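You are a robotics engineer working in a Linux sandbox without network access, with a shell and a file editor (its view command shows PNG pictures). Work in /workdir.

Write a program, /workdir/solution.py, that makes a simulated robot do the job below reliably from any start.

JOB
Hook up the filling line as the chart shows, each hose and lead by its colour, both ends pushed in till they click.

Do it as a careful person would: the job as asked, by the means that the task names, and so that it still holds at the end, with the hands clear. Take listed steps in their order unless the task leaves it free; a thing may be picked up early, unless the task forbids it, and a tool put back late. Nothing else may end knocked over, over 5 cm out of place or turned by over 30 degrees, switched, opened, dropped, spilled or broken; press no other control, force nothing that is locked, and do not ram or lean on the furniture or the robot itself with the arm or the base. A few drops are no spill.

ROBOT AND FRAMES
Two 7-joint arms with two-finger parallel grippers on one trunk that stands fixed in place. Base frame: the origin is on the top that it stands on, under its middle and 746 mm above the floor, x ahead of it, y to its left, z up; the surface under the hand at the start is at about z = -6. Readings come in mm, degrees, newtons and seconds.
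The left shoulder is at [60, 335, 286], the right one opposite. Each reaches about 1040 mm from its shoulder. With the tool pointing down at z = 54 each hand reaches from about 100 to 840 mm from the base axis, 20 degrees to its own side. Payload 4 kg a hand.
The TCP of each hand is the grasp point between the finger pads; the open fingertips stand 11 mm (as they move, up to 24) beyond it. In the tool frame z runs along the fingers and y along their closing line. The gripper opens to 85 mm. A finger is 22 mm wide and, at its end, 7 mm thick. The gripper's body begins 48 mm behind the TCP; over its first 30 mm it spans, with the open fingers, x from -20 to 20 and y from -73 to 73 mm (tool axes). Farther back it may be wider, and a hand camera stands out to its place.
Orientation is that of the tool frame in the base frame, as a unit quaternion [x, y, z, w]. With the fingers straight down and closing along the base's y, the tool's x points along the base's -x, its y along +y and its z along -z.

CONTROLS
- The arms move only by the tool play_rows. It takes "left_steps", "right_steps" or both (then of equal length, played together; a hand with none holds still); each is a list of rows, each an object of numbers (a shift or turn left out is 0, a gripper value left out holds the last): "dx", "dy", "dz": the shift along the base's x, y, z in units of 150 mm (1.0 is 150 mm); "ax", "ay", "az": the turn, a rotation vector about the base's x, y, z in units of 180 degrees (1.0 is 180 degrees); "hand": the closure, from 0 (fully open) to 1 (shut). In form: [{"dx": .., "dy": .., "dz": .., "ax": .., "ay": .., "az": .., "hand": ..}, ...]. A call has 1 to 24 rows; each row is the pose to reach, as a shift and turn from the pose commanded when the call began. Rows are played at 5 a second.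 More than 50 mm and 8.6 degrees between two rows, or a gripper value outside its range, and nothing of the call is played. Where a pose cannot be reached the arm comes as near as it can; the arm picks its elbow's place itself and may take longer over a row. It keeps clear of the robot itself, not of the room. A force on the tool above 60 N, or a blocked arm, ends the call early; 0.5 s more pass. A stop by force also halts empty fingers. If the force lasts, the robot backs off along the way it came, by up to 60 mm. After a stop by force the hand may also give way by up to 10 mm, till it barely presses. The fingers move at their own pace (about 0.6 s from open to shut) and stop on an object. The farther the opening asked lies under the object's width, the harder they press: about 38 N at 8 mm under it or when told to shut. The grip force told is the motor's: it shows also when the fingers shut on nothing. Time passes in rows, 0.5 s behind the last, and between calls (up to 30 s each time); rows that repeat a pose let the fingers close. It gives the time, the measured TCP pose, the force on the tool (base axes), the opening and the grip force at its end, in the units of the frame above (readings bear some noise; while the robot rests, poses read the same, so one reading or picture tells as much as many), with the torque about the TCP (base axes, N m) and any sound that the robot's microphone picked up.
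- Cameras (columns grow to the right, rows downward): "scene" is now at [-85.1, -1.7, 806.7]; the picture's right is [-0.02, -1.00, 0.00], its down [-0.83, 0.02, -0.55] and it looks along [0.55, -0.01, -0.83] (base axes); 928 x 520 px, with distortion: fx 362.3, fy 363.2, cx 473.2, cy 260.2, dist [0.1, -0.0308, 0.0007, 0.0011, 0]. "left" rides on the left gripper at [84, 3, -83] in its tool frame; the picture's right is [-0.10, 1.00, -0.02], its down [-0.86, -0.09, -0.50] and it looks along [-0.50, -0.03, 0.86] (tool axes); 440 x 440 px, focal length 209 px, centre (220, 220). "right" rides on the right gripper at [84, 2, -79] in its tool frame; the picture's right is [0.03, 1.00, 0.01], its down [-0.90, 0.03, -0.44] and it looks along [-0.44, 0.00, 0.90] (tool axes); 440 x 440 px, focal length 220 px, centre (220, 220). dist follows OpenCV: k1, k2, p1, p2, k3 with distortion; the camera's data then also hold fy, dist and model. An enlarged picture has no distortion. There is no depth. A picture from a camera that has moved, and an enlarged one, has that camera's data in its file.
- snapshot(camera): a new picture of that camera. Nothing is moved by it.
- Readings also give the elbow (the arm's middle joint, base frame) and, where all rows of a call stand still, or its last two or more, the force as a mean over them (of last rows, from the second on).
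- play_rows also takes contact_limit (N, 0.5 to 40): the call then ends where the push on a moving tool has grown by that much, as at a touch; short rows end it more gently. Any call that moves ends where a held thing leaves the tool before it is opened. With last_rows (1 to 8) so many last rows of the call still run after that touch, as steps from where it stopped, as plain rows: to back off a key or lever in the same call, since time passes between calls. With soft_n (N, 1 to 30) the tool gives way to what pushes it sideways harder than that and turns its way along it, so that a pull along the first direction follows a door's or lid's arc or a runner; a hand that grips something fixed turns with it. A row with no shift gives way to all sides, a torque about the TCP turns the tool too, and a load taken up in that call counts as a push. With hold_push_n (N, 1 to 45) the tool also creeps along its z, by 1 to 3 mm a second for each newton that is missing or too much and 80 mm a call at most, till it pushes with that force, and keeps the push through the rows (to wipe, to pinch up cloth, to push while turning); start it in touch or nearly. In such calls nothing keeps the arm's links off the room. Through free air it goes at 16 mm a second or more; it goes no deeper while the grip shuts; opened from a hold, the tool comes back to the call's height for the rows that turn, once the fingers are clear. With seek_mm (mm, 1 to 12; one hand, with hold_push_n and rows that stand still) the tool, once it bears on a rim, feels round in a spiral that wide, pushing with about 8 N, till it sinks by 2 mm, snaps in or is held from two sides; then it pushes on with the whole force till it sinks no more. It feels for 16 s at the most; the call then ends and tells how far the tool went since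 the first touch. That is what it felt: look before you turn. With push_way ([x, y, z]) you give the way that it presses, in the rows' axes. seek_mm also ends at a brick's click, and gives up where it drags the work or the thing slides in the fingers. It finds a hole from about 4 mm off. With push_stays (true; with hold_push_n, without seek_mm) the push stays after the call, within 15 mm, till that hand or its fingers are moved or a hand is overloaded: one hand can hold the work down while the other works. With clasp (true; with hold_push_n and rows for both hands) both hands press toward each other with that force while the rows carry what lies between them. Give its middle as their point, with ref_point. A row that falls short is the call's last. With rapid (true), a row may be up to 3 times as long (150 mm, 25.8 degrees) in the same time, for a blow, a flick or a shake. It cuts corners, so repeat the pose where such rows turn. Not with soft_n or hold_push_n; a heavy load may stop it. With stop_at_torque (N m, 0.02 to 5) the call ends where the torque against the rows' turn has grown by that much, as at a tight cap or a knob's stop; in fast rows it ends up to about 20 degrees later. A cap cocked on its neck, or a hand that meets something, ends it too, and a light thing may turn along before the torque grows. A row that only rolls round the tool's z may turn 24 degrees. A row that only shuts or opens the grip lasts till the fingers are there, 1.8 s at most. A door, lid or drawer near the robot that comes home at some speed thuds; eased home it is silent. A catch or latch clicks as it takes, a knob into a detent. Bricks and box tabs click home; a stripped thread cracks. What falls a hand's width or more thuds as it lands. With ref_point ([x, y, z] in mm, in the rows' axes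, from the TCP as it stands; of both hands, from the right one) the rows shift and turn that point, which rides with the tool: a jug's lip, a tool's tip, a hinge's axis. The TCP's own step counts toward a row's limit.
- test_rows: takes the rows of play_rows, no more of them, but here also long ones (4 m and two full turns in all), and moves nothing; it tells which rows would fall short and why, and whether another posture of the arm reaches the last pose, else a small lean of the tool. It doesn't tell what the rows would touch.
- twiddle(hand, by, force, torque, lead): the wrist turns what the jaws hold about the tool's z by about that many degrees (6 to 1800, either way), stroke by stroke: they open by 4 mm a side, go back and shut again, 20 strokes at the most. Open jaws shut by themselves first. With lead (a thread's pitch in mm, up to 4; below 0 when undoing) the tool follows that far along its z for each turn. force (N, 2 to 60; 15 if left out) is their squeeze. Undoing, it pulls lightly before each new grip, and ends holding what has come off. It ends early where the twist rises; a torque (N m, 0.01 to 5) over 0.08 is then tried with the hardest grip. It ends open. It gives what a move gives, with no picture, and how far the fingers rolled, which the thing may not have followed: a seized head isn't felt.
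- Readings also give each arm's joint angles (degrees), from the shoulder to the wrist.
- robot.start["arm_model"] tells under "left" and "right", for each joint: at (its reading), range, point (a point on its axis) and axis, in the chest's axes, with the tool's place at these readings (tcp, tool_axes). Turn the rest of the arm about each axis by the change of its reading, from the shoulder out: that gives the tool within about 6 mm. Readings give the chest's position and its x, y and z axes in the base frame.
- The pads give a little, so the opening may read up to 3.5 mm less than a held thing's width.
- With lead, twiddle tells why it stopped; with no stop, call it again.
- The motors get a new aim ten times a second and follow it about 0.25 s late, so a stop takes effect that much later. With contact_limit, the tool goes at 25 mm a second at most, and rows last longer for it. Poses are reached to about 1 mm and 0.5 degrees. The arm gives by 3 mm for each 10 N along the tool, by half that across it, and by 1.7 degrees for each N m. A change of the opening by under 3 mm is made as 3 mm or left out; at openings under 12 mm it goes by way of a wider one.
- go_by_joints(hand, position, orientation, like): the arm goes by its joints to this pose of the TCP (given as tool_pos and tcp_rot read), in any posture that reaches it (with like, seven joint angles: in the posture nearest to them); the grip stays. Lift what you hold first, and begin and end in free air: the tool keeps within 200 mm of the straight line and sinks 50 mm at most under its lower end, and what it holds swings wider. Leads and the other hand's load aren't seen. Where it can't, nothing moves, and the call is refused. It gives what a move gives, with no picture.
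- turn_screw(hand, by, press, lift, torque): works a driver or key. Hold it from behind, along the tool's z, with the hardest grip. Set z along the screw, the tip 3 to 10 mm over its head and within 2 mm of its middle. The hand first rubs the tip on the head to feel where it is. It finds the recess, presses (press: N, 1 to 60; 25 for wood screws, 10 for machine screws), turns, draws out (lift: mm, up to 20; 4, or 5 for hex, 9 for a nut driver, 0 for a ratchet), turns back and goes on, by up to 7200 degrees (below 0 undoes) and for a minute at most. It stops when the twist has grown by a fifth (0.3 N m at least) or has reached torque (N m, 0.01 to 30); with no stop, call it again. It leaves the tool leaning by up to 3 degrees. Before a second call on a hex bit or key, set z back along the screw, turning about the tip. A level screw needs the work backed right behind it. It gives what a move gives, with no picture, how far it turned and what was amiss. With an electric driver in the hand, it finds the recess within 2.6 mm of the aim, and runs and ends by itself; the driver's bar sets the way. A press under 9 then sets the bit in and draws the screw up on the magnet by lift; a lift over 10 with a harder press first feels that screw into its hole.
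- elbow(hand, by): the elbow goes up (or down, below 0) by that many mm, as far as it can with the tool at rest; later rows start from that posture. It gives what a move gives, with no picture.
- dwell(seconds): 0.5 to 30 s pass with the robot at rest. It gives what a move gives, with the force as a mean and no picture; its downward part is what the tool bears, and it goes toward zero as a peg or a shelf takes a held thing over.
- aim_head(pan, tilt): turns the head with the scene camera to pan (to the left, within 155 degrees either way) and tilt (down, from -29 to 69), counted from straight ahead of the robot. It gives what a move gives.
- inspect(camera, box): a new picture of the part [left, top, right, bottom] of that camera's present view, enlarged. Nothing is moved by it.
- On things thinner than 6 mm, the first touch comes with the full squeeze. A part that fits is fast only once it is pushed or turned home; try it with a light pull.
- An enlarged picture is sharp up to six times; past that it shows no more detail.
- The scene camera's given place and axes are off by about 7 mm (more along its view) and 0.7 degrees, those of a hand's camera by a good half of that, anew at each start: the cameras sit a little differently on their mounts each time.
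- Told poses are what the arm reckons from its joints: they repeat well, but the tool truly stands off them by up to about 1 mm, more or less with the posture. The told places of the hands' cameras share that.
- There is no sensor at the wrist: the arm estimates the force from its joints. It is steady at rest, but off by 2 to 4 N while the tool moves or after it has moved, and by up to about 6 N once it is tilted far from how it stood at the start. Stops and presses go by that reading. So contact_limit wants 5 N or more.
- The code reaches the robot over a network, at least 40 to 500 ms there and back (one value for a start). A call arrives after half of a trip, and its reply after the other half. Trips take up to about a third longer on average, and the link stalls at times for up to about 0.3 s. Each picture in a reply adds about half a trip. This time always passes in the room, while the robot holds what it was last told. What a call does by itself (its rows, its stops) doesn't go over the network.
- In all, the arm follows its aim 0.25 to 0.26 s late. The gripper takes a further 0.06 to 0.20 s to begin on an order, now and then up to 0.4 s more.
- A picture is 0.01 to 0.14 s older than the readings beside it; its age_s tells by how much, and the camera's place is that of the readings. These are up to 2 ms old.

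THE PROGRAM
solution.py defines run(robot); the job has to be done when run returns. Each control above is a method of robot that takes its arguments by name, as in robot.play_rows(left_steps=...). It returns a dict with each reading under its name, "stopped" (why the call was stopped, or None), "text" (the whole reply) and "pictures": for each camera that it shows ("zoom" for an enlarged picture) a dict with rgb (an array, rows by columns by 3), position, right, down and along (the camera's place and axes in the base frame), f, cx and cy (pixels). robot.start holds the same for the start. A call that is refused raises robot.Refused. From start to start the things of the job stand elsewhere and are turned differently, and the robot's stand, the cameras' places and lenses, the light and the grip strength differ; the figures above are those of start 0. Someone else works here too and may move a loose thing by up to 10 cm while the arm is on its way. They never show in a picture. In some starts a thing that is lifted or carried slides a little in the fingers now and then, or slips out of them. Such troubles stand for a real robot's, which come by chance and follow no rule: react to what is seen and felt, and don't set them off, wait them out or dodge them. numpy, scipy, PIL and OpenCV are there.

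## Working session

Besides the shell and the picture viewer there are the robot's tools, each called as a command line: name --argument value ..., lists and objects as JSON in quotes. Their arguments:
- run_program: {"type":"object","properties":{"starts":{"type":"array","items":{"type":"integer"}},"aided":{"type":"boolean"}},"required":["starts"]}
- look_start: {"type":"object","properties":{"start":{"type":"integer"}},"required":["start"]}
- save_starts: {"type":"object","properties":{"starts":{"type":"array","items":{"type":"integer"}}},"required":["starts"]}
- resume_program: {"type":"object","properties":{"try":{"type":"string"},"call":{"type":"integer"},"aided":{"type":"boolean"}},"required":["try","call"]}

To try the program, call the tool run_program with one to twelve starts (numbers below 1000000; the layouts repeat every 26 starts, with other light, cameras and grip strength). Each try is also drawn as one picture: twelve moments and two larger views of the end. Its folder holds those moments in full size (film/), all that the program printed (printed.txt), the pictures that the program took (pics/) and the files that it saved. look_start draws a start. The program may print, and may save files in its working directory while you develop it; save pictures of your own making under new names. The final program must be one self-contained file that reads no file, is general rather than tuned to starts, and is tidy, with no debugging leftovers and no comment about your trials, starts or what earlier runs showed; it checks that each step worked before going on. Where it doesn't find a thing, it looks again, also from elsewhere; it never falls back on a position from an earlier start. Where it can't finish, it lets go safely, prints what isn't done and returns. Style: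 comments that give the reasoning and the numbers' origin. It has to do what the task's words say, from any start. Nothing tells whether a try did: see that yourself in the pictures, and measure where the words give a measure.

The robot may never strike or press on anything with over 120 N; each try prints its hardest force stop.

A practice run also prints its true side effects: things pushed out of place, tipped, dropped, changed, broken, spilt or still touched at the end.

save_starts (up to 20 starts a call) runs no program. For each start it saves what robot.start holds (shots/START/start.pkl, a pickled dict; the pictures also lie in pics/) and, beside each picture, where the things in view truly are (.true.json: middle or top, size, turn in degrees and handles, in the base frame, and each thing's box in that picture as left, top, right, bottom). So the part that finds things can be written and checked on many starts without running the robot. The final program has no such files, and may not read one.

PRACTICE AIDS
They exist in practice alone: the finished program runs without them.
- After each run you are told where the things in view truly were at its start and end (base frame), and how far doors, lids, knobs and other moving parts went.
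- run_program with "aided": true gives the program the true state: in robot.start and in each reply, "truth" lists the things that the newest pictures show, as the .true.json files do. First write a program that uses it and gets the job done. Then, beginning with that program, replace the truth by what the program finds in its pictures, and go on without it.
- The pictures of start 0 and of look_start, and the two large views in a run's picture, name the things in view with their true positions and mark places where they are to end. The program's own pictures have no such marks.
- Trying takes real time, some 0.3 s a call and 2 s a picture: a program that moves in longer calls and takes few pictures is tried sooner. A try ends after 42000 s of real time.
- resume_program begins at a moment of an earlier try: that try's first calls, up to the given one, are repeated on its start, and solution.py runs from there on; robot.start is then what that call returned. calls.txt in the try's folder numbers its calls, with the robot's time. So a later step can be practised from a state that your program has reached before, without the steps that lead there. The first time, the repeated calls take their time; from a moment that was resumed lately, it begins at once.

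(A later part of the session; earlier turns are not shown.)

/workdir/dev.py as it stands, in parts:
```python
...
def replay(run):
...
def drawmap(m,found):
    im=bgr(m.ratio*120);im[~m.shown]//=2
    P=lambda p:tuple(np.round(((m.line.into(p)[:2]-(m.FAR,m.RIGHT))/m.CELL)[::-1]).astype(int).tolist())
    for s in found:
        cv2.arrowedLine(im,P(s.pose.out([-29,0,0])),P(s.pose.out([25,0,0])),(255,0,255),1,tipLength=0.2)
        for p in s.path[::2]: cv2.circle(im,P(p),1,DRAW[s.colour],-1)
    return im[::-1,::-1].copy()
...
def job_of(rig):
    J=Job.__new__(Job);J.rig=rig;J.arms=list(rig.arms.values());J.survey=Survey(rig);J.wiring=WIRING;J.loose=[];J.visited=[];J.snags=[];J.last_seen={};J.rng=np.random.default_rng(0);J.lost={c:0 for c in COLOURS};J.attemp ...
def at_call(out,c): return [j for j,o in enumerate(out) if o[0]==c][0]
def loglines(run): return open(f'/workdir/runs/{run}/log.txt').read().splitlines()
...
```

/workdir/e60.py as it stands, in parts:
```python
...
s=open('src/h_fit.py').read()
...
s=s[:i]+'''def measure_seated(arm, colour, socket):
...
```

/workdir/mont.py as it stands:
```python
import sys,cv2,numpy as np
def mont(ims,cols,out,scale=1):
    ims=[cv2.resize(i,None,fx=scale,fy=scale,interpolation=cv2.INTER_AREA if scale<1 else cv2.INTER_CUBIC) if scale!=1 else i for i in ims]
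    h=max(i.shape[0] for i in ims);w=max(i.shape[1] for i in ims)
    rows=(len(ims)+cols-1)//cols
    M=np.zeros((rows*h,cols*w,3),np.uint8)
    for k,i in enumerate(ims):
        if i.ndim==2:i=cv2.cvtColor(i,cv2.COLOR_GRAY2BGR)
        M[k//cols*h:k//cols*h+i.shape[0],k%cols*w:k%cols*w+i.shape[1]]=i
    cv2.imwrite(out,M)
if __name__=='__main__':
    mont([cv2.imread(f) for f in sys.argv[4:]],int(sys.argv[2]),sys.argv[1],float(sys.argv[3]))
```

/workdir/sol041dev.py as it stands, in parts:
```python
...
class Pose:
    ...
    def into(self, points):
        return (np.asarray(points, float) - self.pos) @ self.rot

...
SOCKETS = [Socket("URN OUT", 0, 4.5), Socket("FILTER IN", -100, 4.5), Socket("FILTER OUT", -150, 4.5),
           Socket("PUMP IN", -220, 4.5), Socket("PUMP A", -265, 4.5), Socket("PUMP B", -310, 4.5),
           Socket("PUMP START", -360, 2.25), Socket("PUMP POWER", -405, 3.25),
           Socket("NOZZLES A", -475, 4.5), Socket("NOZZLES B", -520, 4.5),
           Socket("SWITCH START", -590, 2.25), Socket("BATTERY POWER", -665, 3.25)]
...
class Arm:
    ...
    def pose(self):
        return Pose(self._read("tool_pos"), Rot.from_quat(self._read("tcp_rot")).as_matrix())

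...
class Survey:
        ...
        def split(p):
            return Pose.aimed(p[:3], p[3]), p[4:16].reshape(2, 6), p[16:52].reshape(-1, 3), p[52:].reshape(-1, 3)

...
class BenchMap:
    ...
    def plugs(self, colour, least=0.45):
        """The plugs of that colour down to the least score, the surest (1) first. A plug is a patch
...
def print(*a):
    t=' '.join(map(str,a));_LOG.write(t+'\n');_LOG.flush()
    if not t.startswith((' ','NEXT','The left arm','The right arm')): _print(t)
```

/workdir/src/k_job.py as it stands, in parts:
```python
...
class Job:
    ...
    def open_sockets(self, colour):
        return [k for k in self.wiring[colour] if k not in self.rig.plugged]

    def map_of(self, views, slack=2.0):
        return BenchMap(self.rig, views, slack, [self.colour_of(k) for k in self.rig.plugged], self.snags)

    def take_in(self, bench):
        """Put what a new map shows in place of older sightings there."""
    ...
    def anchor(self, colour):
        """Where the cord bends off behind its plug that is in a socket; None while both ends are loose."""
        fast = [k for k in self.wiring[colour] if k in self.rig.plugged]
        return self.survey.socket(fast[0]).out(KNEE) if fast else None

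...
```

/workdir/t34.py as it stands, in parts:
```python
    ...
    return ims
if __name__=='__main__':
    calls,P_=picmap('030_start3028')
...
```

```bash
cd /workdir && cat src/h_fit.py; cat build.sh ed.py mkres.py ctx.sh; cat mkprobe.py; tail -60 solution.py
```

```text
# ----------------------------------------------------------------- measuring a plug from close by

def lathe(colour):
    """A plug's profile from its cord to its tip: (x, radius, number of the paint from there on)."""
    s = SHAPES[colour]
    hose = s.cord > 3  # its coupler has a white ferrule and a black seal; a lead has a boot
    seal = [(5.3, s.pin, 2), (6.55, s.pin, 1)] if hose else []
    return np.array([(-TAIL - 1, s.cord, 0), (-TAIL, s.cord, hose), (-TAIL, s.cord + 0.4, hose), (-BODY, 4.85, 0),
                     (-BODY, 0.75 * s.body, 0), (3 - BODY, s.body, 0), (-1, s.body, 0), (0, s.body - 1, 0), (0, s.pin, 1),
                     *seal, (s.nose - 2.8, s.pin, 1), (s.nose, 0.55 * s.pin, 1), (s.nose, 0, 1)], float)


def outline(colour, plug, eye):
    """Points on the edges that a plug shows to an eye, and the edges' directions there."""
    x, r, paint = lathe(colour).T
    e = plug.into(eye)
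    frame = plug @ Pose(np.zeros(3), spin("x", np.degrees(np.arctan2(e[2], e[1]))))  # its y toward the eye
    e = frame.into(eye)
    dx, dr = np.diff(x), np.diff(r)
    # A band of the profile faces the eye where the cosine of the angle round the axis is over this.
    edge_on = (dx * r[:-1] + dr * (e[0] - x[:-1])) / np.maximum(dx * e[1], 1e-6)
    points, ways = [], []
    for k in range(len(dx)):
        if dx[k] > 1.9 and abs(edge_on[k]) < 1:
            for angle, share in itertools.product(np.arccos(edge_on[k]) * np.array([-1, 1]), np.arange(1, dx[k] - 0.7, 1.5) / dx[k]):
                out = np.array([0, np.cos(angle), np.sin(angle)])
                points.append([x[k] + share * dx[k], 0, 0] + (r[k] + share * dr[k]) * out)
                ways.append([dx[k], 0, 0] + dr[k] * out)
        for angle in np.linspace(0, 2 * np.pi, 2 * int(2 * r[k] + 2) if k else 0, endpoint=False):
            before, after = np.cos(angle) > edge_on[k - 1:k + 1]
            if before != after or before and paint[k - 1] != paint[k]:
                points.append([x[k], r[k] * np.cos(angle), r[k] * np.sin(angle)])
                ways.append([0, -np.sin(angle), np.cos(angle)])
    points, ways = np.array(points), unit(ways)
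    sight = points[:, None] + unit(e - points)[:, None] * np.arange(0.4, 40, 0.5)[:, None]
    free = (length(sight[..., 1:]) > np.interp(sight[..., 0], x, r, 0, 0) - 0.03).all(1)
    return frame.out(points[free]), ways[free] @ frame.rot.T


class Edges:
    """The colour edges of an enlarged picture, to which a plug's outline is fitted."""

    def __init__(self, view, line, near):
        self.view, self.line, self.scale = view, line, float(view.pixels_per_mm(near))
        # Dividing by the brightness round it makes an edge as strong in shadow as in light.
        light = view.rgb.astype(np.float32) + 10
        self.level = cv2.GaussianBlur(light.mean(-1), (0, 0), 2.5)
        image = 2 * light - light.mean(-1, keepdims=True)  # hue counts double, as shading has none
        self.slopes = {}
        for name, blur in (("coarse", max(0.45 * self.scale, 1.0)), ("fine", 1.2)):
            smooth = cv2.GaussianBlur(image, (0, 0), blur)
            self.slopes[name] = [cv2.Sobel(smooth, -1, *axis, scale=np.hypot(blur, 1) / 8) for axis in ((1, 0), (0, 1))]

    def hide_hoses(self, but):
        """Mark the other hoses, which may hang across a plug that lies on the bench."""
        rgb = cv2.blur(self.view.rgb, (5, 5)) + 1.0
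        paleness = rgb.min(-1)  # cords and fingers may fill most of the picture, but the palest quarter is bench
        shares = tints(rgb / np.median(rgb[paleness >= np.percentile(paleness, 75)], axis=0))
        hoses = np.any([shares[name] > 0.7 for name in COLOURS[:4] if name != but], 0).astype(np.uint8)
        self.view.hidden |= cv2.dilate(hoses, np.ones((3, 3)), iterations=int(self.scale / 2) + 1)

    def contour(self, colour, plug):
        """The outline's points that aren't hidden or in a socket, with their normals."""
        points, ways = outline(colour, plug, self.view.pose.pos)
        keep = self.view.sample(points[None])[1][0] & (distance_to_line(self.line.into(points)) > 0.3)
        along = unit(self.view.project(points + 0.1 * ways) - self.view.project(points))
        return points[keep], (along[:, ::-1] * (1, -1))[keep]

    def strength(self, kind, uv, normals):
        """The change of colour along the normals at these pixels, and the brightness there."""
        uv = np.clip(uv, -10, 1e4).astype(np.float32)
        across = sum(cv2.remap(slope, uv, None, cv2.INTER_LINEAR) * normals[:, k, None] for k, slope in enumerate(self.slopes[kind]))
        return length(across), cv2.remap(self.level, uv, None, cv2.INTER_LINEAR, borderValue=1e6)

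    def scan(self, colour, plugs, shifts):
        """The best of these poses, each tried with all these shifts."""
        best = (-1.0, plugs[0])
        for plug in plugs:
            points, normals = self.contour(colour, plug)
            if len(points) > 10:
                strength = np.divide(*self.strength("coarse", self.view.project(points + shifts[:, None]), normals))
                score = (strength / (strength + 0.25)).mean(1)
                if score.max() > best[0]:
                    best = (score.max(), plug.shifted(shifts[score.argmax()]))
        return best[1]

    def matches(self, colour, plug, reach):
        """For each point of the outline: its normal, the pixel of the edge near it and that edge's weight."""
        points, normals = self.contour(colour, plug)
        if not len(points):
            return points, normals, normals, np.zeros(0)
        offsets = np.linspace(-1, 1, 41) * max(reach * self.scale, 2.5)
        uv = self.view.project(points) + offsets[:, None, None] * normals
        change, level = self.strength("fine", uv, normals)
        peaks = (change / level)[1:-1] * (change[1:-1] >= np.maximum(change[:-2], change[2:]))
        best = (peaks / (peaks + 0.25) * (1 - 0.5 * (offsets[1:-1, None] / offsets[-1]) ** 2)).argmax(0)
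        each = np.arange(len(points))
        return points, normals, uv[best + 1, each], ramp(peaks[best, each], 0.04, 0.15)


def nudged(plug, by):
    """A plug shifted along its own axes and turned about its middle, up and then to the left."""
    return plug @ Pose.aimed(np.subtract(by[:3], [BODY / 2, 0, 0]), by[4], by[3]) @ Pose([BODY / 2, 0, 0])


def fit_plug(colour, edges, plug, expected, doubt):
    """Draw a plug's pose onto the edges. What they leave open stays as expected, within the doubt
    (three shifts, two turns). Gives the pose and the share of its outline that lies on an edge."""
    middle = np.array([-BODY / 2, 0, 0])
    for reach in (1.5, 1.0, 0.7, 0.5):
        points, normals, uv, weights = edges.matches(colour, plug, reach)
        own = plug.into(points)

        def gaps(pose):
            return ((edges.view.project(pose.out(own)) - uv) * normals).sum(1) / edges.scale

        def misfit(by):
            pose = nudged(plug, by)
            miss = gaps(pose) * weights / 0.25
            off = np.r_[expected.into(pose.out(middle)) - middle, np.degrees(pose.ahead @ expected.rot)[:0:-1]]
            return np.r_[miss / (1 + 2 * miss ** 2) ** 0.35, off / doubt]  # a false edge counts for little

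        plug = nudged(plug, least_squares(misfit, np.zeros(5), max_nfev=10).x)
    return plug, (weights * (abs(gaps(plug)) < 0.4)).sum() / max(len(weights), 20)


def enlarged(arm, colour, plug, margin):
    ends = plug.out([(-TAIL, 0, 0), (SHAPES[colour].nose, 0, 0)])
    return Edges(arm.rig.look(arm.name, ends, margin), arm.rig.line, plug.pos)


def measure_lying(arm, colour, rough, play=8):
    """The pose of a loose plug from the hand's camera; None if no plug lies about there, within
    that play along its axis."""
    edges = enlarged(arm, colour, rough, play + 6)
    edges.hide_hoses(but=colour)
    rest = arm.rig.bench + SHAPES[colour].body
    sight = edges.view.pose.pos - rough.pos
    sight /= sight[2]
    flat = Pose.aimed(rough.pos + (rest - rough.pos[2]) * sight, rough.heading)
    # Most plugs lie flat and as the map shows. A slanting view puts the map far off, and a plug may
    # be propped on a cord or hang from its own; the search widens to these cases.
    for heights, rises, swings, more in (([rough.pos[2] - rest], [rough.rise], 16, 0), ([0], [0], 48, 8),
                                         ((0, 7, 15, 25, 36), (-36, -24, -12, 0, 12, 24), 16, 0)):
        turned = [nudged(flat, [0, 0, 0, rise, swing]) for rise in rises for swing in range(-swings, swings + 1, 4)]
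        shifts = lattice([*flat.rot.T[:2], sight], *(np.arange(-span - more, span + more + 0.1, 0.8) for span in (play, 4.8)), heights)
        plug, support = fit_plug(colour, edges, edges.scan(colour, turned, shifts), flat, (30, 30, 12, 15, 30))
        print("  lying", colour, P(plug), round(plug.pos[2] - rest, 1), round(support, 2))  #dev
        if support > 0.6:
            # Only its size in the picture tells its height, and that errs by some percent of the
            # distance. Within that, it rests on the bench: flat, or tilted on its lower end.
            lift = plug.out([(0, 0, 0), (3 - BODY, 0, 0)])[:, 2].min() - rest
            if lift > 0.06 * (edges.view.pose.pos[2] - rest):
                return plug
            if abs(plug.rise) > 6:
                return plug.shifted(-lift * sight)
            return fit_plug(colour, edges, plug, flat, (30, 30, 0.1, 0.5, 30))[0]
    return None


def measure_held(edges, colour, expected):
    """The pose of the plug in the fingers, where it may have slid or tipped; None if it isn't seen.
    It is taken to have tipped only if that fits clearly better."""
    best, least = None, 0.35
    for sinks, tips, doubt in (([0], [0], (3, 1, 0.6, 0.8, 0.5)), (range(-8, 7, 2), range(-40, 41, 4), (6, 1, 3, 12, 0.5))):
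        shifts = lattice(expected.rot.T, np.arange(-10, 10.1, 0.5), np.linspace(-1.5, 1.5, 5), sinks)
        first = edges.scan(colour, [nudged(expected, [0, 0, 0, tip, 0]) for tip in tips], shifts)
        plug, support = fit_plug(colour, edges, first, expected, doubt)
        print("  held", P(expected.inverse() @ plug), round(support, 2))  #dev
        if support > least:
            best, least = plug, support + 0.15
        if support > 0.7:
            break
    return best


def find_disc(edges, socket):
    """The socket as this picture shows it, by the rim of its grey disc round the plug. In an unlike
    posture the arm's reckoning differs from the survey's by up to 4 mm."""
    eye = socket.into(edges.view.pose.pos)
    angles = np.arctan2(eye[2], eye[1]) + np.linspace(-1.7, 1.7, 35)
    rim = socket.out(DISC * np.stack([0 * angles, np.cos(angles), np.sin(angles)], -1))
    normals = unit(np.gradient(edges.view.project(rim), axis=0))[:, ::-1] * (1, -1)
    shifts = lattice(socket.rot.T[1:], np.linspace(-3, 3, 31), np.linspace(-6, 6, 61))
    strength = np.divide(*edges.strength("fine", edges.view.project(rim + shifts[:, None]), normals))
    score = (strength / (strength + 0.05)).mean(1)
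    print("  disc", shifts[score.argmax()] @ socket.rot, round(score.max(), 2))  #dev
    return socket.shifted(shifts[score.argmax()])


def measure_seated(arm, colour, socket):
    """The pose of the plug in a socket, in that socket's frame; None if no plug is seen there. Short
    of its click it stands out and may be cocked about its nose; that has to fit clearly better."""
    edges = enlarged(arm, colour, socket @ Pose([-5, 0, 0]), 12)
    socket = find_disc(edges, socket)
    shifts = lattice(socket.rot.T[:2], np.arange(-SHAPES[colour].nose, 2.1, 0.4), np.linspace(-1, 1, 5))
    best, least = None, 0.4
    for tilts in ([0], range(-6, 7, 2)):
        first = edges.scan(colour, [socket @ Pose.aimed([5, 0, 0], swing, rise) @ Pose([-5.5, 0, 0])
                                    for swing in tilts for rise in tilts], shifts)
        plug, support = fit_plug(colour, edges, first, first, (10, 1, 0.2, 1, 2))
        print("  standout", P(socket.inverse() @ plug), round(support, 2))  #dev
        if support > least:
            best, least = socket.inverse() @ plug, support + 0.1
        if support > 0.9:
            break
    return best


#!/bin/bash
# build.sh [final]: dev build has the recorder and the lines marked #dev
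cd /workdir
if [ "$1" = final ]; then cat src/*.py | grep -v '  #dev$' > solution.py; else cat src/*.py $1 devrec.py > solution.py; fi
python3 -m py_compile solution.py && wc -l solution.py
def sub(f,a,b,c=1):
    f='/workdir/src/'+f+'.py';s=open(f).read();assert a in s,(f,a);open(f,'w').write(s.replace(a,b,c))
def span(f,a,b,new):
    "replace from the start of a up to the start of b (None: to the end)"
    f='/workdir/src/'+f+'.py';s=open(f).read();i=s.index(a);j=len(s) if b is None else s.index(b,i+1);open(f,'w').write(s[:i]+new+s[j:])
import pickle,sys,numpy as np,subprocess
run=sys.argv[1];plugged=eval(sys.argv[2]);att=eval(sys.argv[3]) if len(sys.argv)>3 else {}
d=pickle.load(open(f'/workdir/runs/{run}/survey.pkl','rb'));am=pickle.load(open(f'/workdir/runs/{run}/log.pkl','rb'))[0][2]['arm_model']
open('/workdir/res_.py','w').write(f'''

def _fd(self):
    self.rig.line=Pose.aimed({np.array(d['line'][0]).tolist()},{float(d['line'][1])})
    for n,m in { {n:(np.array(m[0]).tolist(),np.array(m[1]).tolist()) for n,m in d['mounts'].items()} !r}.items(): self.rig.arms[n].mount_error=Pose(*m)
    self.rig.plugged={{k:True for k in {list(plugged)}}};self.attempts.update({att})
    self.wiring={{'red':[0,1],'yellow':[2,3],'blue':[4,8],'green':[5,9],'white':[6,10],'black':[7,11]}};save_survey(self.rig)
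Job.find_devices=_fd;Job.find_wiring=lambda s:None
_run0=run
def run(robot):
    st=robot.start
    st.setdefault("arm_model",{am!r});REC.log[0][2]['arm_model']=st['arm_model']
    st["pictures"]={{c:robot.snapshot(camera=c)["pictures"][c] for c in ("left","right","scene")}}
    _run0(robot)
''')
subprocess.run('./build.sh res_.py',shell=True)
#!/bin/bash
# lines before each trouble
grep -v "another way" runs/$1/log.txt | grep -B${2:-4} -E "Trying again|Stopped|JUDGE.*(False|None)" | cut -c1-${3:-190}
import pickle,sys,numpy as np,subprocess
def probe(body,ref='028_start2014'):
    base=subprocess.check_output("cat /workdir/src/*.py | grep -v '  #dev$'",shell=True,text=True)
    d=pickle.load(open(f'/workdir/runs/{ref}/survey.pkl','rb'));am=pickle.load(open(f'/workdir/runs/{ref}/log.pkl','rb'))[0][2]['arm_model']
    open('/workdir/solution.py','w').write(base+f'''

def run(robot):
    st=robot.start
    st.setdefault("arm_model",{am!r})
    st["pictures"]={{c:robot.snapshot(camera=c)["pictures"][c] for c in ("left","right","scene")}}
    job=Job(robot);rig=job.rig
    rig.line=Pose.aimed({np.array(d['line'][0]).tolist()},{float(d['line'][1])})
    r=rig.arms["right"];l=rig.arms["left"]
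    def tell(a,what=""): print(what,rig.line.into(a.pose.pos).round(),(a.force@rig.line.rot).round(),round(a.gap),rig.heard[-30:])
'''+body)
        for _ in range(60):  # twelve plugs, and room for mishaps
            half_in = [k for k, home in self.rig.plugged.items() if not home and pushes[k] < 3]
            if self.rig.heard.count("pop") > self.pops:  # a plug has come out somewhere
                self.pops = self.rig.heard.count("pop")
                self.doubtful.update(self.rig.plugged)
            try:
                if self.doubtful:
                    self.check_sockets(self.doubtful)
                elif half_in:
                    pushes[half_in[0]] += 1
                    self.push_again(half_in[0])
                elif any(self.open_sockets(colour) and self.lost[colour] < 3 for colour in COLOURS):
                    self.work_on_next_plug()
                else:
                    before = dict(self.rig.plugged)
                    self.check_sockets(range(len(SOCKETS)))
                    if self.rig.plugged == before:
                        return
            except (Trouble, self.rig.robot.Refused) as trouble:
                print(f"Trying again, since {trouble}.")
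            self.clear_hands()


def run(robot):
    job = Job(robot)
    for step in (job.work, job.clear_hands, job.park):
        try:
            step()
        except (Trouble, robot.Refused) as trouble:
            print(f"Stopped, since {trouble}.")
    missing = [SOCKETS[k].label for k in job.unfinished()]
    print(f"Not done: {', '.join(missing)}." if missing else "All twelve ends are home as the chart shows.")


def run(robot):
    st=robot.start
    st.setdefault("arm_model",{'left': {'at': [26.13, 36.77, -10.97, 53.05, 6.54, 90.59, 145.14], 'range': [[-175.0, 175.0], [-126.0, 126.0], [-175.0, 175.0], [2.0, 145.0], [-175.0, 175.0], [-117.0, 117.0], [-175.0, 175.0]], 'point': [[60.0, 330.0, -128.3], [62.4, 334.8, 0.0], [178.2, 285.1, 168.6], [287.7, 224.4, 337.8], [455.0, 100.0, 341.0], [541.8, 39.3, 342.3], [541.9, 39.0, 174.8]], 'axis': [[0.0, 0.0, -1.0], [0.4405, 0.8978, 0.0], [0.5374, -0.2637, 0.801], [0.5693, 0.8142, -0.1139], [0.8203, -0.5719, 0.0119], [0.5719, 0.8203, -0.0001], [0.0012, -0.001, -1.0]], 'slides': [False, False, False, False, False, False, False], 'tcp': [542.1, 38.9, 32.8], 'tool_axes': [[-1.0, 0.0004, -0.0012], [0.0004, 1.0, -0.001], [0.0012, -0.001, -1.0]]}, 'right': {'at': [123.45, -38.16, 65.29, 97.47, 34.7, 98.71, 122.22], 'range': [[-175.0, 175.0], [-126.0, 126.0], [-175.0, 175.0], [2.0, 145.0], [-175.0, 175.0], [-117.0, 117.0], [-175.0, 175.0]], 'point': [[60.0, -330.0, -128.3], [64.5, -327.0, 0.0], [141.4, -432.0, 165.5], [208.4, -538.1, 334.4], [313.6, -361.7, 370.1], [369.3, -273.1, 386.4], [369.6, -272.8, 218.9]], 'axis': [[0.0, 0.0, 1.0], [-0.8344, -0.5512, 0.0], [-0.3405, 0.5156, -0.7863], [-0.7425, 0.3656, 0.5613], [-0.5276, -0.8354, -0.1539], [-0.8454, 0.5342, -0.0015], [-0.0025, -0.0012, 1.0]], 'slides': [False, False, False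, False, False, False, False], 'tcp': [370.0, -272.6, 76.9], 'tool_axes': [[-1.0, 0.0012, -0.0025], [0.0012, 1.0, 0.0012], [0.0025, 0.0012, -1.0]]}})
    st["pictures"]={c:robot.snapshot(camera=c)["pictures"][c] for c in ("left","right","scene")}
    job=Job(robot);rig=job.rig
    rig.line=Pose.aimed([490.86077919293587, 122.70287239359351, -6.991593597255253],-1.0781229590504928)
    r=rig.arms["right"];l=rig.arms["left"]
    def tell(a,what=""): print(what,rig.line.into(a.pose.pos).round(),(a.force@rig.line.rot).round(),round(a.gap),rig.heard[-30:])

    rig.arms["left"].set_gap(28);l.rise()
    job.wiring={'red':[0,1],'yellow':[2,3],'blue':[4,8],'green':[5,9],'white':[6,10],'black':[7,11]}
    for k in (1,4,10,7):
        rig.plugged={j:True for j in range(12) if j not in (k,2,3)}
        socket=job.survey.socket(k);radius=SHAPES[job.colour_of(k)].body;axis=socket.ahead
        move=cheapest_move(job.arms,[(0,Hold(socket,radius,grip_frame(radius,10,0,0),2*radius+10,0,[socket]))],47*axis)
        a=move.arm;job.go_over(move);a.glide(move.hold.over(HOVER),move.hold.grasp,gap=move.hold.opening,limit=8);a.set_gap(0)
        base,p0,f0=a.aim,a.pose.pos,a.force;n=len(rig.heard)
        jac=a.kin.jacobian(a.joints);give=(jac.T*JOINT_GIVE@jac)[:,:3]*np.repeat([1000,np.degrees(1)],3)[:,None]
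        t=[]
        for F in range(9,50,3):
            s=-F*give@axis
            ok=a.glide(Pose(base.pos+s[:3],turn(s[3:])@base.rot),step=5)
            t.append("%d>%.1f:%.0f"%(F,(a.pose.pos-p0)@axis,(a.force-f0)@axis))
            if not ok or (a.pose.pos-p0)@axis<-10: break
        print(k,a.name,round(a.kin.strength(a.joints,axis)),a._read("grip_force")," ".join(t),a.gap,rig.heard[n:],rig.readings["stopped"])
        job.clear_hands()
```

```bash
cd /workdir && grep -n -E "NEXT|HOOK|TOW|JUDGE|Trying" runs/049_start3028/log.txt | cut -c1-170 | sed -n 1,60p; ls runs/049_start3028 | head -80 | tr '\n' ' '; cat dev.py; grep -n "def socket" -A8 src/e_survey.py
```

```text
1:NEXT green [(12, [-127.0, -489.0], 'right')] call 48
3:  HOOK right PUMP B swing -83 at [-126. -480.    8.] h83 lean 10 roll 0 endroll 0 open 28 slide 0 cost 5.4 to [-120. -310.]
11:  JUDGE PUMP B True
13:NEXT green [(17, [-216.0, -582.0], 'right')] call 84
15:  HOOK left NOZZLES B swing 104 at [-212. -573.    8.] h-104 lean 20 roll 0 endroll -15 open 28 slide 0 cost 10.8 to [-120. -520.]
23:  JUDGE NOZZLES B True
25:NEXT black [(8, [-104.0, -259.0], 'right'), (20, [-227.0, -637.0], 'right')] call 138
27:  HOOK right PUMP POWER swing -34 at [-101. -256.    7.] h34 lean 10 roll 0 endroll 0 open 26 slide 0 cost 3.7 to [ -70. -405.]
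35:  JUDGE PUMP POWER True
37:NEXT black [(19, [-231.0, -649.0], 'right')] call 180
39:  HOOK right BATTERY POWER swing 75 at [-228. -647.    7.] h-75 lean 5 roll -8 endroll -0 open 20 slide 0 cost 15.6 to [ -70. -665.]
47:  JUDGE BATTERY POWER True
49:NEXT white [(20, [-57.0, -553.0], None), (34, [-230.0, -219.0], 'left')] call 214
51:  TOW right r 7 at [ -48. -514.    7.] h77 lean 35 roll -10 endroll -10 open 20 slide -8 cost 11.0 to [-206. -517.] []
56:Trying again, since the fingers did not get beside the white plug.
62:NEXT white [(30, [-57.0, -553.0], None), (33, [-230.0, -219.0], 'left')] call 238
64:  TOW right r 7 at [ -48. -514.    7.] h76 lean 20 roll -10 endroll -10 open 20 slide -20 cost 11.0 to [-206. -517.] []
71:NEXT white [(13, [-193.0, -588.0], 'left'), (8, [-214.0, -225.0], 'left')] call 258
73:  HOOK left PUMP START swing -146 at [-211. -224.    7.] h146 lean 10 roll 0 endroll 0 open 26 slide 0 cost 3.3 to [-120. -360.]
83:  JUDGE PUMP START True
85:NEXT white [(8, [-185.0, -649.0], 'right')] call 300
87:  HOOK right SWITCH START swing 100 at [-184. -642.    7.] h-100 lean 10 roll 0 endroll 0 open 26 slide 0 cost 5.2 to [-120. -590.]
95:  JUDGE SWITCH START True
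97:NEXT blue [(9, [-359.0, -358.0], 'left'), (29, [-278.0, 22.0], 'left')] call 333
99:  HOOK left NOZZLES A swing 106 at [-352. -354.    8.] h-106 lean 10 roll 0 endroll -15 open 28 slide 0 cost 4.7 to [-120. -475.]
107:  JUDGE NOZZLES A True
109:NEXT blue [(5, [-291.0, -263.0], 'left')] call 372
111:  HOOK left PUMP A swing -126 at [-284. -262.    8.] h126 lean 10 roll 0 endroll 0 open 28 slide 0 cost 2.9 to [-120. -265.]
119:  JUDGE PUMP A True
121:NEXT red [(33, [-180.0, 49.0], 'left'), (17, [-69.0, -188.0], 'left')] call 409
123:  HOOK left FILTER IN swing 79 at [ -67. -184.    8.] h-79 lean 10 roll 0 endroll 0 open 28 slide 0 cost 2.7 to [-120. -100.]
131:  JUDGE FILTER IN True
133:NEXT red [(7, [-195.0, 40.0], 'left')] call 443
135:  HOOK left URN OUT swing -119 at [-190.   40.    8.] h119 lean 10 roll 0 endroll 0 open 22 slide 8 cost 7.0 to [-70.   0.]
144:  JUDGE URN OUT True
146:NEXT yellow [(31, [-151.0, -137.0], 'right'), (16, [-62.0, 92.0], 'left')] call 478
148:  HOOK left FILTER OUT swing -84 at [-60.  89.   8.] h84 lean 10 roll 0 endroll 0 open 28 slide 0 cost 2.4 to [-120. -150.]
157:  JUDGE FILTER OUT True
159:NEXT yellow [(46, [-47.0, -187.0], None)] call 514
166:Trying again, since the yellow plug is not where it was seen.
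167:NEXT yellow [(52, [-47.0, -185.0], None), (42, [-38.0, -141.0], None)] call 527
171:Trying again, since the yellow plug is not where it was seen.
172:NEXT yellow [(53, [-47.0, -185.0], None), (52, [-38.0, -141.0], None)] call 535
176:Trying again, since the yellow plug is not where it was seen.
177:NEXT yellow [(53, [-47.0, -185.0], None)] call 543
181:Trying again, since the yellow plug is not where it was seen.
182:NEXT yellow [(39, [-81.0, -226.0], 'left')] call 556
186:Trying again, since the yellow plug is not where it was seen.
187:NEXT yellow [(15, [-85.0, -231.0], 'left')] call 575
197:Trying again, since the yellow plug is not where it was seen.
198:NEXT yellow [(25, [-85.0, -231.0], 'left')] call 593
208:Trying again, since the yellow plug is not where it was seen.
209:NEXT yellow [(50, [-85.0, -231.0], None)] call 611
213:Trying again, since the yellow plug is not where it was seen.
214:Trying again, since a yellow plug is not to be found.
215:Trying again, since a yellow plug is not to be found.
216:Trying again, since a yellow plug is not to be found.
219:  JUDGE URN OUT True
222:  JUDGE FILTER IN True
225:  JUDGE FILTER OUT True
calls.txt film film.png final.png log.pkl log.txt map048.jpg map052.jpg map084.jpg map088.jpg map138.jpg map142.jpg map171.jpg map185.jpg map214.jpg map217.jpg map238.jpg map241.jpg map258.jpg map266.jpg map300.jpg map303.jpg map333.jpg map336.jpg map372.jpg map375.jpg map409.jpg map413.jpg map443.jpg map446.jpg map478.jpg map481.jpg map514.jpg map517.jpg map519.jpg map522.jpg map527.jpg map530.jpg map535.jpg map538.jpg map543.jpg map546.jpg map548.jpg map553.jpg map560.jpg map563.jpg map565.jpg map570.jpg map577.jpg map580.jpg map583.jpg map588.jpg map595.jpg map598.jpg map601.jpg map606.jpg map613.jpg map618.jpg map634.jpg map650.jpg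 pics printed.txt pushes.pkl solution.py survey.pkl import glob,pickle,json,sys,time
for f in sorted(glob.glob('/workdir/src/*.py')): exec(compile(open(f).read(),f,'exec'))
from mont import mont
def start(s): return pickle.load(open(f'/workdir/shots/{s}/start.pkl','rb'))
np.set_printoptions(precision=2,suppress=True,linewidth=170)
import os
def pic(path):
    j=json.load(open(path[:-4]+'.json'));j=dict(j);j['rgb']=cv2.imread(path)[:,:,::-1].copy();return j
def pics(run,kind=''): return sorted(glob.glob(f'/workdir/runs/{run}/pics/*{kind}.png'),key=lambda p:int(os.path.basename(p).split('_')[0]))
def survey(run):
    d=pickle.load(open(f'/workdir/runs/{run}/survey.pkl','rb'));d['L']=Pose.aimed(*d['line']);return d
def bgr(x): return np.clip(x,0,255).astype(np.uint8)[...,::-1].copy()
class Fake:
    "replays a run's state at the call that made a given picture"
    class Refused(Exception): pass
def replay(run):
    log=pickle.load(open(f'/workdir/runs/{run}/log.pkl','rb'));files=[p for p in pics(run) if not os.path.basename(p).startswith('000')]
    f=Fake();f.start=dict(log[0][2]);f.start['pictures']={c:pic(f'/workdir/runs/{run}/pics/000_{c}.png') for c in ('left','right','scene')}
    rig=Rig(f);out=[];rd=dict(f.start);k=0
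    if os.path.exists(f'/workdir/runs/{run}/survey.pkl'):
        d=survey(run);rig.line=d['L']
        for n,a in rig.arms.items(): a.mount_error=Pose(*d['mounts'][n])
    for i,(n,a,rep) in enumerate(log[1:]):
        rd=dict(rd);rd.update(rep)
        for c in rep['pictures']:
            if k<len(files): out.append((i+1,a.get('camera',c),files[k],rd));k+=1
    def view(j):
        i,cam,fn,rd=out[j];rig.readings=rd;v=View(pic(fn));arm=rig.arms.get(cam)
        if arm is not None: v.pose=v.told@arm.mount_error
        rig._mask_robot(v,arm);return v
    return rig,out,view
def truth(s):
    j=json.load(open(glob.glob(f'/workdir/shots/{s%26}/**/*scene.true.json',recursive=True)[0]))
    return [t for t in (j if isinstance(j,list) else j['things']) if 'plug' in t['name'] or 'coupler' in t['name']]
DRAW={'red':(0,0,255),'yellow':(0,255,255),'blue':(255,120,0),'green':(0,255,0),'white':(255,0,255),'black':(255,255,0)}
def drawmap(m,found):
    im=bgr(m.ratio*120);im[~m.shown]//=2
    P=lambda p:tuple(np.round(((m.line.into(p)[:2]-(m.FAR,m.RIGHT))/m.CELL)[::-1]).astype(int).tolist())
    for s in found:
        cv2.arrowedLine(im,P(s.pose.out([-29,0,0])),P(s.pose.out([25,0,0])),(255,0,255),1,tipLength=0.2)
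        for p in s.path[::2]: cv2.circle(im,P(p),1,DRAW[s.colour],-1)
    return im[::-1,::-1].copy()
def P(p): return f"{p.pos.round(1)} h{p.heading:.1f} r{p.rise:.1f}"
exec(open('/workdir/devrec.py').read().split('def describe')[1].split('def final_picture')[0].join(['def describe','']))
WIRING={'red':[0,1],'yellow':[2,3],'blue':[4,8],'green':[5,9],'white':[6,10],'black':[7,11]}
def job_of(rig):
    J=Job.__new__(Job);J.rig=rig;J.arms=list(rig.arms.values());J.survey=Survey(rig);J.wiring=WIRING;J.loose=[];J.visited=[];J.snags=[];J.last_seen={};J.rng=np.random.default_rng(0);J.lost={c:0 for c in COLOURS};J.attempts=dict(J.lost);return J
def at_call(out,c): return [j for j,o in enumerate(out) if o[0]==c][0]
def loglines(run): return open(f'/workdir/runs/{run}/log.txt').read().splitlines()
def show(run,calls,cols=4,h=330):
    rig,out,view=replay(run);ims=[]
    for i,cam,fn,rd in out:
        if i in calls:
            im=cv2.imread(fn);s=h/max(im.shape[:2]);im=cv2.resize(im,None,fx=s,fy=s,interpolation=cv2.INTER_AREA);c=np.zeros((h,h,3),np.uint8);c[:im.shape[0],:im.shape[1]]=im[:h,:h]
            cv2.putText(c,f'{run[4:]} {i} {cam}',(3,14),0,0.45,(255,0,255),1);ims.append(c)
    return ims
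def sheet(ims,cols=4,fn='/workdir/v/a.png'):
    ims=list(ims)+[np.zeros_like(ims[0])]*(-len(ims)%cols);cv2.imwrite(fn,np.vstack([np.hstack(ims[i:i+cols]) for i in range(0,len(ims),cols)]))
13:def socket_likeness(view, grid, cell, hole, ring=RING):
14-    """At each point of a grid on the devices' fronts, how well a socket fits there (up to 1)."""
15-    rgb, shown = view.sample(grid)
16-    half = int(ring / cell)
17-    radius = np.hypot(*np.mgrid[-half:half + 1, -half:half + 1]) * cell
18-    inside = (radius < ring).astype(np.float32)
19-    inside /= inside.sum()
20-    pattern = ramp(radius, hole - 0.4, hole + 0.4)
21-    pattern -= (pattern * inside).sum()
--
81:    def socket(self, k):
82-        """The socket's frame: the middle of its mouth, x pointing in."""
83-        return self.rig.line @ Pose(SOCKET_PLACES[k] + self.offsets[k])
84-
85-    def add(self, arm, view, reach):
86-        """Take in the sockets that a view shows and tell how many they are."""
87-        before = len(self.sightings)
88-        for k, socket in enumerate(SOCKETS):
89-            place = self.socket(k).pos
```

```bash
cd /workdir && cat devrec.py t14.py; grep -l "pop" runs/04*/calls.txt runs/03*/calls.txt 2>/dev/null | head
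```

```text
# ---- dev recorder
import pickle as _pk, time as _time
class _Rec:
    def __init__(s,r):
        s._r=r;s.start=r.start;s.Refused=r.Refused;s.log=[];s._add('start',{},r.start);s.wall={}
    def _add(s,n,a,rep):
        d={k:v for k,v in rep.items() if k not in('pictures','text')}
        d['pictures']={c:{k:v for k,v in p.items() if k!='rgb'} for c,p in rep.get('pictures',{}).items()}
        s.log.append((n,a,d))
    def __getattr__(s,n):
        def f(**a):
            t=_time.time()
            try: rep=getattr(s._r,n)(**a)
            except s.Refused:
                l=[r for _,_,r in s.log if 'left_joint angles' in r][-1]
                print('  REFUSED',n,a.get('hand'),l['left_joint angles'],l['right_joint angles'],np.round(a.get('like',0),1).tolist());raise
            s._add(n,a,rep)
            if rep.get('stopped') or rep.get('heard') not in (None,'','snap'): print('  STOP',len(s.log)-1,str(rep.get('stopped'))[:90],rep.get('heard'))
            w=s.wall.setdefault(n,[0,0]);w[0]+=1;w[1]=round(w[1]+_time.time()-t,1)
            return rep
        return f
_inner=run
def run(robot):
    global REC
    REC=_Rec(robot);t=_time.time();np.set_printoptions(precision=2,suppress=True,linewidth=170)
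    try:_inner(REC)
    except Exception:
        import traceback;print('CRASH',traceback.format_exc()[-420:]);raise SystemExit(1)
    finally:
        _pk.dump(REC.log,open('log.pkl','wb'));print(' wall',round(_time.time()-t),REC.wall)
PUSHES=[]
def P(p): return f"{p.pos.round(1)} h{p.heading:.1f} r{p.rise:.1f}"
def save_survey(rig):
    _pk.dump(dict(line=(rig.line.pos,rig.line.heading),mounts={a.name:(a.mount_error.pos,a.mount_error.rot) for a in rig.arms.values()}),open('survey.pkl','wb'))
def save_map(m,found):
    im=np.clip(m.ratio*120,0,255).astype(np.uint8)[...,::-1].copy();im[~m.shown]//=2
    Q=lambda p:tuple(np.round(((m.line.into(p)[:2]-(m.FAR,m.RIGHT))/m.CELL)[::-1]).astype(int).tolist())
    for s in found: cv2.arrowedLine(im,Q(s.pose.out([-29,0,0])),Q(s.pose.out([25,0,0])),(255,0,255),1,tipLength=0.2);cv2.circle(im,Q(s.path[-1]),2,(255,255,0),-1)
    cv2.imwrite('map%03d.jpg'%(len(REC.log)-1),im[::-1,::-1])
def describe(move,rig):
    cost,move=move.cost,move.hold
    z=move.grip.rot[:,2];e=rig.line.inverse()@move.way[-1]@move.grip;h=rig.line.inverse()@move.handle
    return "at %s h%.0f lean %.0f roll %.0f endroll %.0f open %.0f slide %.0f cost %.1f to %s"%(h.pos.round(),h.heading,np.degrees(np.arcsin(z[0])),np.degrees(np.arcsin(move.grip.rot[2,1])),np.degrees(np.arcsin(e.rot[2,1])),move.opening,move.slide,cost,rig.line.into(move.way[-4 if len(move.way)>4 else -1].pos)[:2].round())
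def final_picture(job):
    _pk.dump(PUSHES,open('pushes.pkl','wb'))
    cv2.imwrite('final.png',job.rig.look('scene',job.rig.line.out([(20,60,60),(20,-720,60),(-200,60,0),(-200,-720,0)])).rgb[:,:,::-1])
_print=print
_LOG=open('log.txt','w')
def print(*a):
    t=' '.join(map(str,a));_LOG.write(t+'\n');_LOG.flush()
    if not t.startswith((' ','NEXT','The left arm','The right arm')): _print(t)
# smoke test of the planning branches
import dev
from dev import *
dev.print=lambda *a:print(*a);dev.save_map=lambda *a:0
class REC: log=[]
dev.REC=REC
rig,out,view=replay('027_start39');L=rig.line;J=job_of(rig)
for c,pl in ((37,()),(176,(0,1,2,3)),(246,(0,1,2,3,4,8)),(359,(0,1,2,3,4,8,5,9,11))):
    rig.plugged={k:True for k in pl};j=at_call(out,c);m=J.map_of([view(j-1),view(j)],4);J.take_in(m);J.overview=lambda:m;s,mv=J.next_plug()
m=J.map_of([view(at_call(out,363))]);s=m.plugs('black')[0]
for t in range(5):
    mv=J.hookup_move(m,s);print(t,mv and describe(mv,rig),J.is_real(s))
    if not mv: mv=J.tow_move(m,s,[]);print('  tow',mv and (mv.hold.radius,describe(mv,rig)))
    J.visited.append(('black',s.pose.pos,True));J.snags.append(((mv.hold.handle@PINCH).out([mv.hold.slide,0,0]),mv.hold.opening))
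```

```bash
cd /workdir && rm -f v/a.png && cat > t52.py <<'E'
import dev
from dev import *
dev.print=lambda *a:print(*a);dev.save_map=lambda *a:0
class REC: log=[]
dev.REC=REC
ims=[]
for run in ('049_start3028','049_start3054'):
    rig,out,view=replay(run);L=rig.line
    calls=[(l.split()[1],int(l.split()[-1])) for l in loglines(run) if l.startswith('NEXT') and l.split()[1] in('red','yellow')][:4]
    for n,(col,c) in enumerate(calls):
        J=job_of(rig)
        rig.plugged={k:True for k in list(range(4,12))+[1,0,2][:n]};j=at_call(out,c);m=J.map_of([view(j-1),view(j)],4);new=J.take_in(m)
        print(run,c,[(s.colour,L.into(s.pose.pos)[:2].round().tolist(),round(s.score,2),s.under) for s in new])
        im=drawmap(m,new)[0:240,130:470];ims.append(im)
cv2.imwrite('v/a.png',np.vstack([np.hstack(ims[:4]),np.hstack(ims[4:])]))
E
python3 t52.py
```

```text
049_start3028 409 [('red', [-182.0, 40.0], np.float64(1.0), {'yellow': 9}), ('red', [-72.0, -197.0], np.float64(1.0), {}), ('yellow', [-144.0, -161.0], np.float64(1.0), {}), ('yellow', [-140.0, 97.0], np.float64(0.99), {})]
049_start3028 443 [('red', [-197.0, 31.0], np.float64(1.0), {'yellow': 16}), ('yellow', [-190.0, -163.0], np.float64(1.0), {}), ('yellow', [-148.0, 92.0], np.float64(1.0), {})]
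049_start3028 478 [('yellow', [-153.0, -146.0], np.float64(1.0), {'red': 112}), ('yellow', [-65.0, 83.0], np.float64(0.98), {'red': 67})]
049_start3028 514 [('yellow', [-50.0, -194.0], np.float64(0.5), {})]
049_start3054 515 [('red', [-186.0, 39.0], np.float64(1.0), {'yellow': 9}), ('red', [-77.0, -195.0], np.float64(1.0), {}), ('yellow', [-146.0, -158.0], np.float64(1.0), {}), ('yellow', [-146.0, 94.0], np.float64(0.89), {})]
049_start3054 550 [('red', [-201.0, 29.0], np.float64(1.0), {'yellow': 11}), ('yellow', [-197.0, -162.0], np.float64(1.0), {}), ('yellow', [-153.0, 93.0], np.float64(0.93), {})]
049_start3054 588 [('yellow', [-157.0, -144.0], np.float64(0.96), {'red': 111}), ('yellow', [-63.0, 84.0], np.float64(0.84), {'red': 72})]
049_start3054 624 [('yellow', [-21.0, -138.0], np.float64(0.7), {}), ('yellow', [-61.0, -236.0], np.float64(0.68), {})]
```

View /workdir/v/a.png

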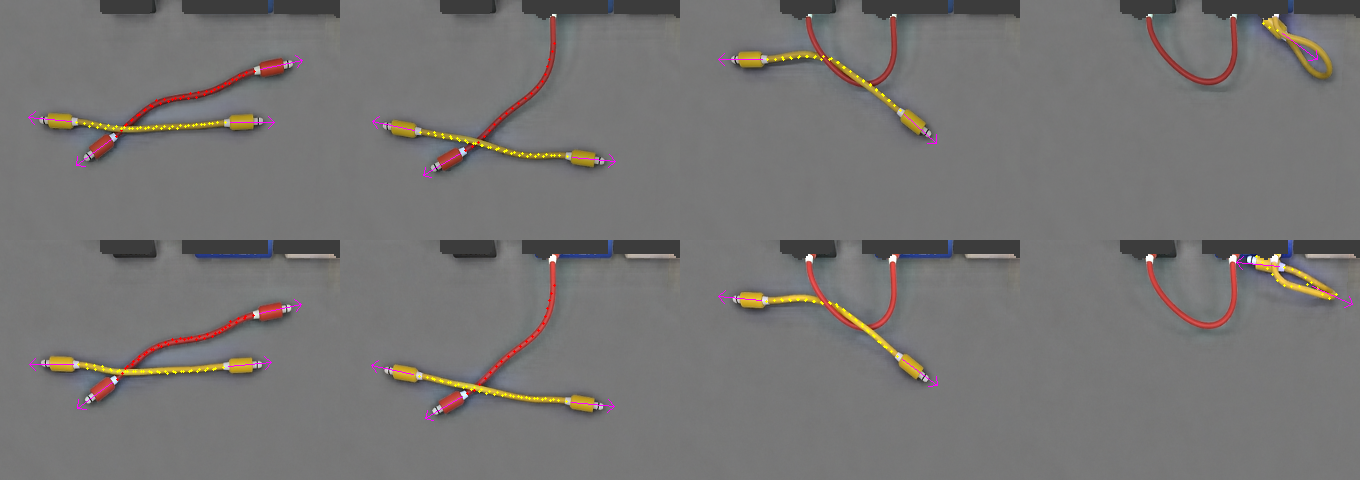

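```bash
cd /workdir && ls -d runs/0{3[0-9],4[0-9]}_* | while read d; do [ -f $d/log.txt ] && [ $(grep -c "JUDGE" $d/log.txt) -ge 22 ] && echo -n "${d#runs/} "; done; cat > t53.py <<'E'
import dev,re
from dev import *
dev.print=lambda *a:0;dev.save_map=lambda *a:0
class REC: log=[]
dev.REC=REC
from multiprocessing import Pool
def one(run):
    res=[]
    rig,out,view=replay(run);L=rig.line;pl={};lines=loglines(run);labels=[s.label for s in SOCKETS]
    for n,l in enumerate(lines):
        if l.startswith('  JUDGE'):
            w=l.split();pl[labels.index(' '.join(w[1:3]))]=True
        if l.startswith('NEXT'):
            col,c=l.split()[1],int(l.split()[-1])
            J=job_of(rig);rig.plugged=dict(pl)
            try: j=at_call(out,c)
            except IndexError: continue
            if out[j][1]!='scene': continue
            m=J.map_of([view(j-1),view(j)],4)
            for s in m.plugs(col,0.6):
                if s.under:
                    res.append(f"{run} L{int(run[9:])%26} c{c} {col} {'begun' if J.anchor(col) is not None else 'free '} {L.into(s.pose.pos)[:2].round()} "+' '.join(f"{o}:{d}:{['hung','half','loose'][len(J.open_sockets(o))]}" for o,d in s.under.items()))
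    return res
if __name__=='__main__':
    runs={}
    for d in sorted(glob.glob('runs/0[34]*')):
        if os.path.exists(d+'/log.txt') and open(d+'/log.txt').read().count('JUDGE')>=22 and 'start' in d:
            try: runs[int(d[14:])%26]=d[5:]
            except ValueError: pass
    print(sorted(runs))
    for r in Pool(2).imap(one,[runs[k] for k in sorted(runs)]):
        for x in r: print(x,flush=True)
E
echo; OMP_NUM_THREADS=1 timeout 560 python3 t53.py
```

```text
033_start2014 033_start3022 033_start3028 033_start3054 034_start3020 034_start3026 034_start3054 037_start3020 037_start5018 037_start5020 037_start5022 037_start5024 037_start5026 037_start5028 037_start5029 037_start5030 037_start5031 037_start5032 037_start5056 040_start6007 040_start6009 040_start6010 040_start6011 040_start6012 040_start6015 040_start6016 040_start6018 040_start6021 040_start6023 040_start6025 041_start6006 041_start6013 041_start6020 041_start6021 041_start6022 041_start6024 041_start6026 041_start6027 041_start6028 041_start6029 041_start6030 041_start6031 049_start3028 049_start3054 049_start5020 049_start5032 049_start6006 049_start6010 049_start6016 049_start6020 
[0, 1, 2, 3, 4, 5, 6, 7, 8, 9, 10, 11, 12, 13, 14, 15, 16, 17, 18, 19, 20, 21, 22, 23, 24, 25]
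040_start6007 L1 c323 red free  [-171.   51.] yellow:66:loose
040_start6007 L1 c323 red free  [ -54. -187.] yellow:126:loose
040_start6007 L1 c358 red begun [-199.   37.] yellow:25:loose
040_start6007 L1 c401 yellow free  [-167. -145.] red:143:hung
040_start6007 L1 c401 yellow free  [-43.  72.] red:40:hung
040_start6011 L5 c199 black free  [-117. -714.] white:130:hung
040_start6011 L5 c199 black free  [-134. -272.] white:192:hung
040_start6012 L6 c336 white free  [ -47. -388.] blue:64:hung
040_start6012 L6 c336 white free  [-152. -745.] blue:278:hung
040_start6012 L6 c373 white begun [ -93. -709.] blue:205:hung green:185:hung black:126:loose
040_start6012 L6 c419 black free  [ -76. -548.] white:29:hung
040_start6012 L6 c451 black begun [ -87. -293.] blue:10:hung white:136:hung
049_start6016 L10 c126 black free  [-192. -290.] white:165:hung
049_start6016 L10 c126 black free  [-120. -694.] white:109:hung
049_start6016 L10 c193 red free  [-152. -194.] white:6:hung
049_start6016 L10 c312 blue free  [-270. -197.] white:6:hung
037_start5029 L11 c253 yellow free  [-207.   80.] red:127:hung
037_start5029 L11 c253 yellow free  [ -52. -119.] red:7:hung
049_start3054 L12 c228 white free  [ -66. -555.] green:182:hung black:90:hung
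049_start3054 L12 c228 white free  [-239. -224.] green:155:hung black:250:hung
049_start3054 L12 c245 white free  [ -66. -555.] green:181:hung black:90:hung
049_start3054 L12 c245 white free  [-239. -224.] green:155:hung black:251:hung
049_start3054 L12 c267 white free  [-137. -553.] green:51:hung black:64:hung
049_start3054 L12 c267 white free  [-242. -226.] green:165:hung black:272:hung
049_start3054 L12 c515 red free  [-186.   39.] yellow:9:loose
049_start3054 L12 c550 red begun [-201.   29.] yellow:11:loose
049_start3054 L12 c588 yellow free  [-157. -144.] red:111:hung
049_start3054 L12 c588 yellow free  [-63.  84.] red:72:hung
037_start5031 L13 c181 black free  [ -91. -362.] white:168:loose
037_start5031 L13 c252 white free  [ -84. -699.] black:100:hung
037_start5031 L13 c252 white free  [-126. -297.] black:242:hung
037_start5031 L13 c286 white begun [-140. -288.] black:182:hung
041_start6021 L15 c410 yellow free  [-93. -93.] red:121:loose
041_start6021 L15 c410 yellow free  [-31. 157.] red:62:loose
041_start6021 L15 c448 yellow begun [-203. -253.] red:60:loose
041_start6021 L15 c467 yellow begun [-203. -251.] red:58:loose
041_start6021 L15 c487 yellow begun [-198. -258.] red:42:loose
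041_start6021 L15 c508 yellow begun [-136. -293.] red:34:loose
040_start6023 L17 c189 white free  [ -81. -612.] green:86:hung
040_start6023 L17 c189 white free  [ -45. -203.] green:83:hung
040_start6023 L17 c222 white begun [ -52. -283.] green:10:hung
040_start6023 L17 c284 black free  [ -45. -716.] green:154:hung white:74:hung
040_start6023 L17 c284 black free  [-112. -308.] green:8:hung white:77:hung
041_start6026 L20 c206 black free  [ -70. -629.] white:7:hung
041_start6026 L20 c206 black free  [-214. -207.] white:240:hung
041_start6028 L22 c124 red free  [ -67. -283.] yellow:73:hung
041_start6028 L22 c124 red free  [-47. -16.] yellow:71:hung
041_start6028 L22 c138 red free  [ -69. -283.] yellow:72:hung
041_start6028 L22 c138 red free  [-48. -17.] yellow:70:hung
041_start6029 L23 c236 yellow free  [ -27. -196.] red:66:hung
041_start6029 L23 c236 yellow free  [-72.  58.] red:58:hung
041_start6030 L24 c117 white free  [ -13. -430.] red:294:hung blue:257:loose black:211:loose
041_start6030 L24 c117 white free  [ -13. -191.] green:228:loose black:208:loose
041_start6030 L24 c149 white begun [ -13. -191.] green:245:loose black:208:loose
041_start6030 L24 c149 white begun [ -13. -430.] red:292:hung blue:223:loose black:207:loose
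041_start6030 L24 c184 black free  [-203. -722.] white:182:hung
041_start6030 L24 c184 black free  [ -57. -303.] white:64:hung
041_start6031 L25 c356 black free  [ -54. -382.] green:44:hung white:41:hung
041_start6031 L25 c388 black begun [ -55. -371.] green:46:hung white:32:hung
041_start6031 L25 c404 black begun [ -56. -371.] green:51:hung white:31:hung
041_start6031 L25 c419 black begun [ -55. -371.] green:52:hung white:32:hung
```

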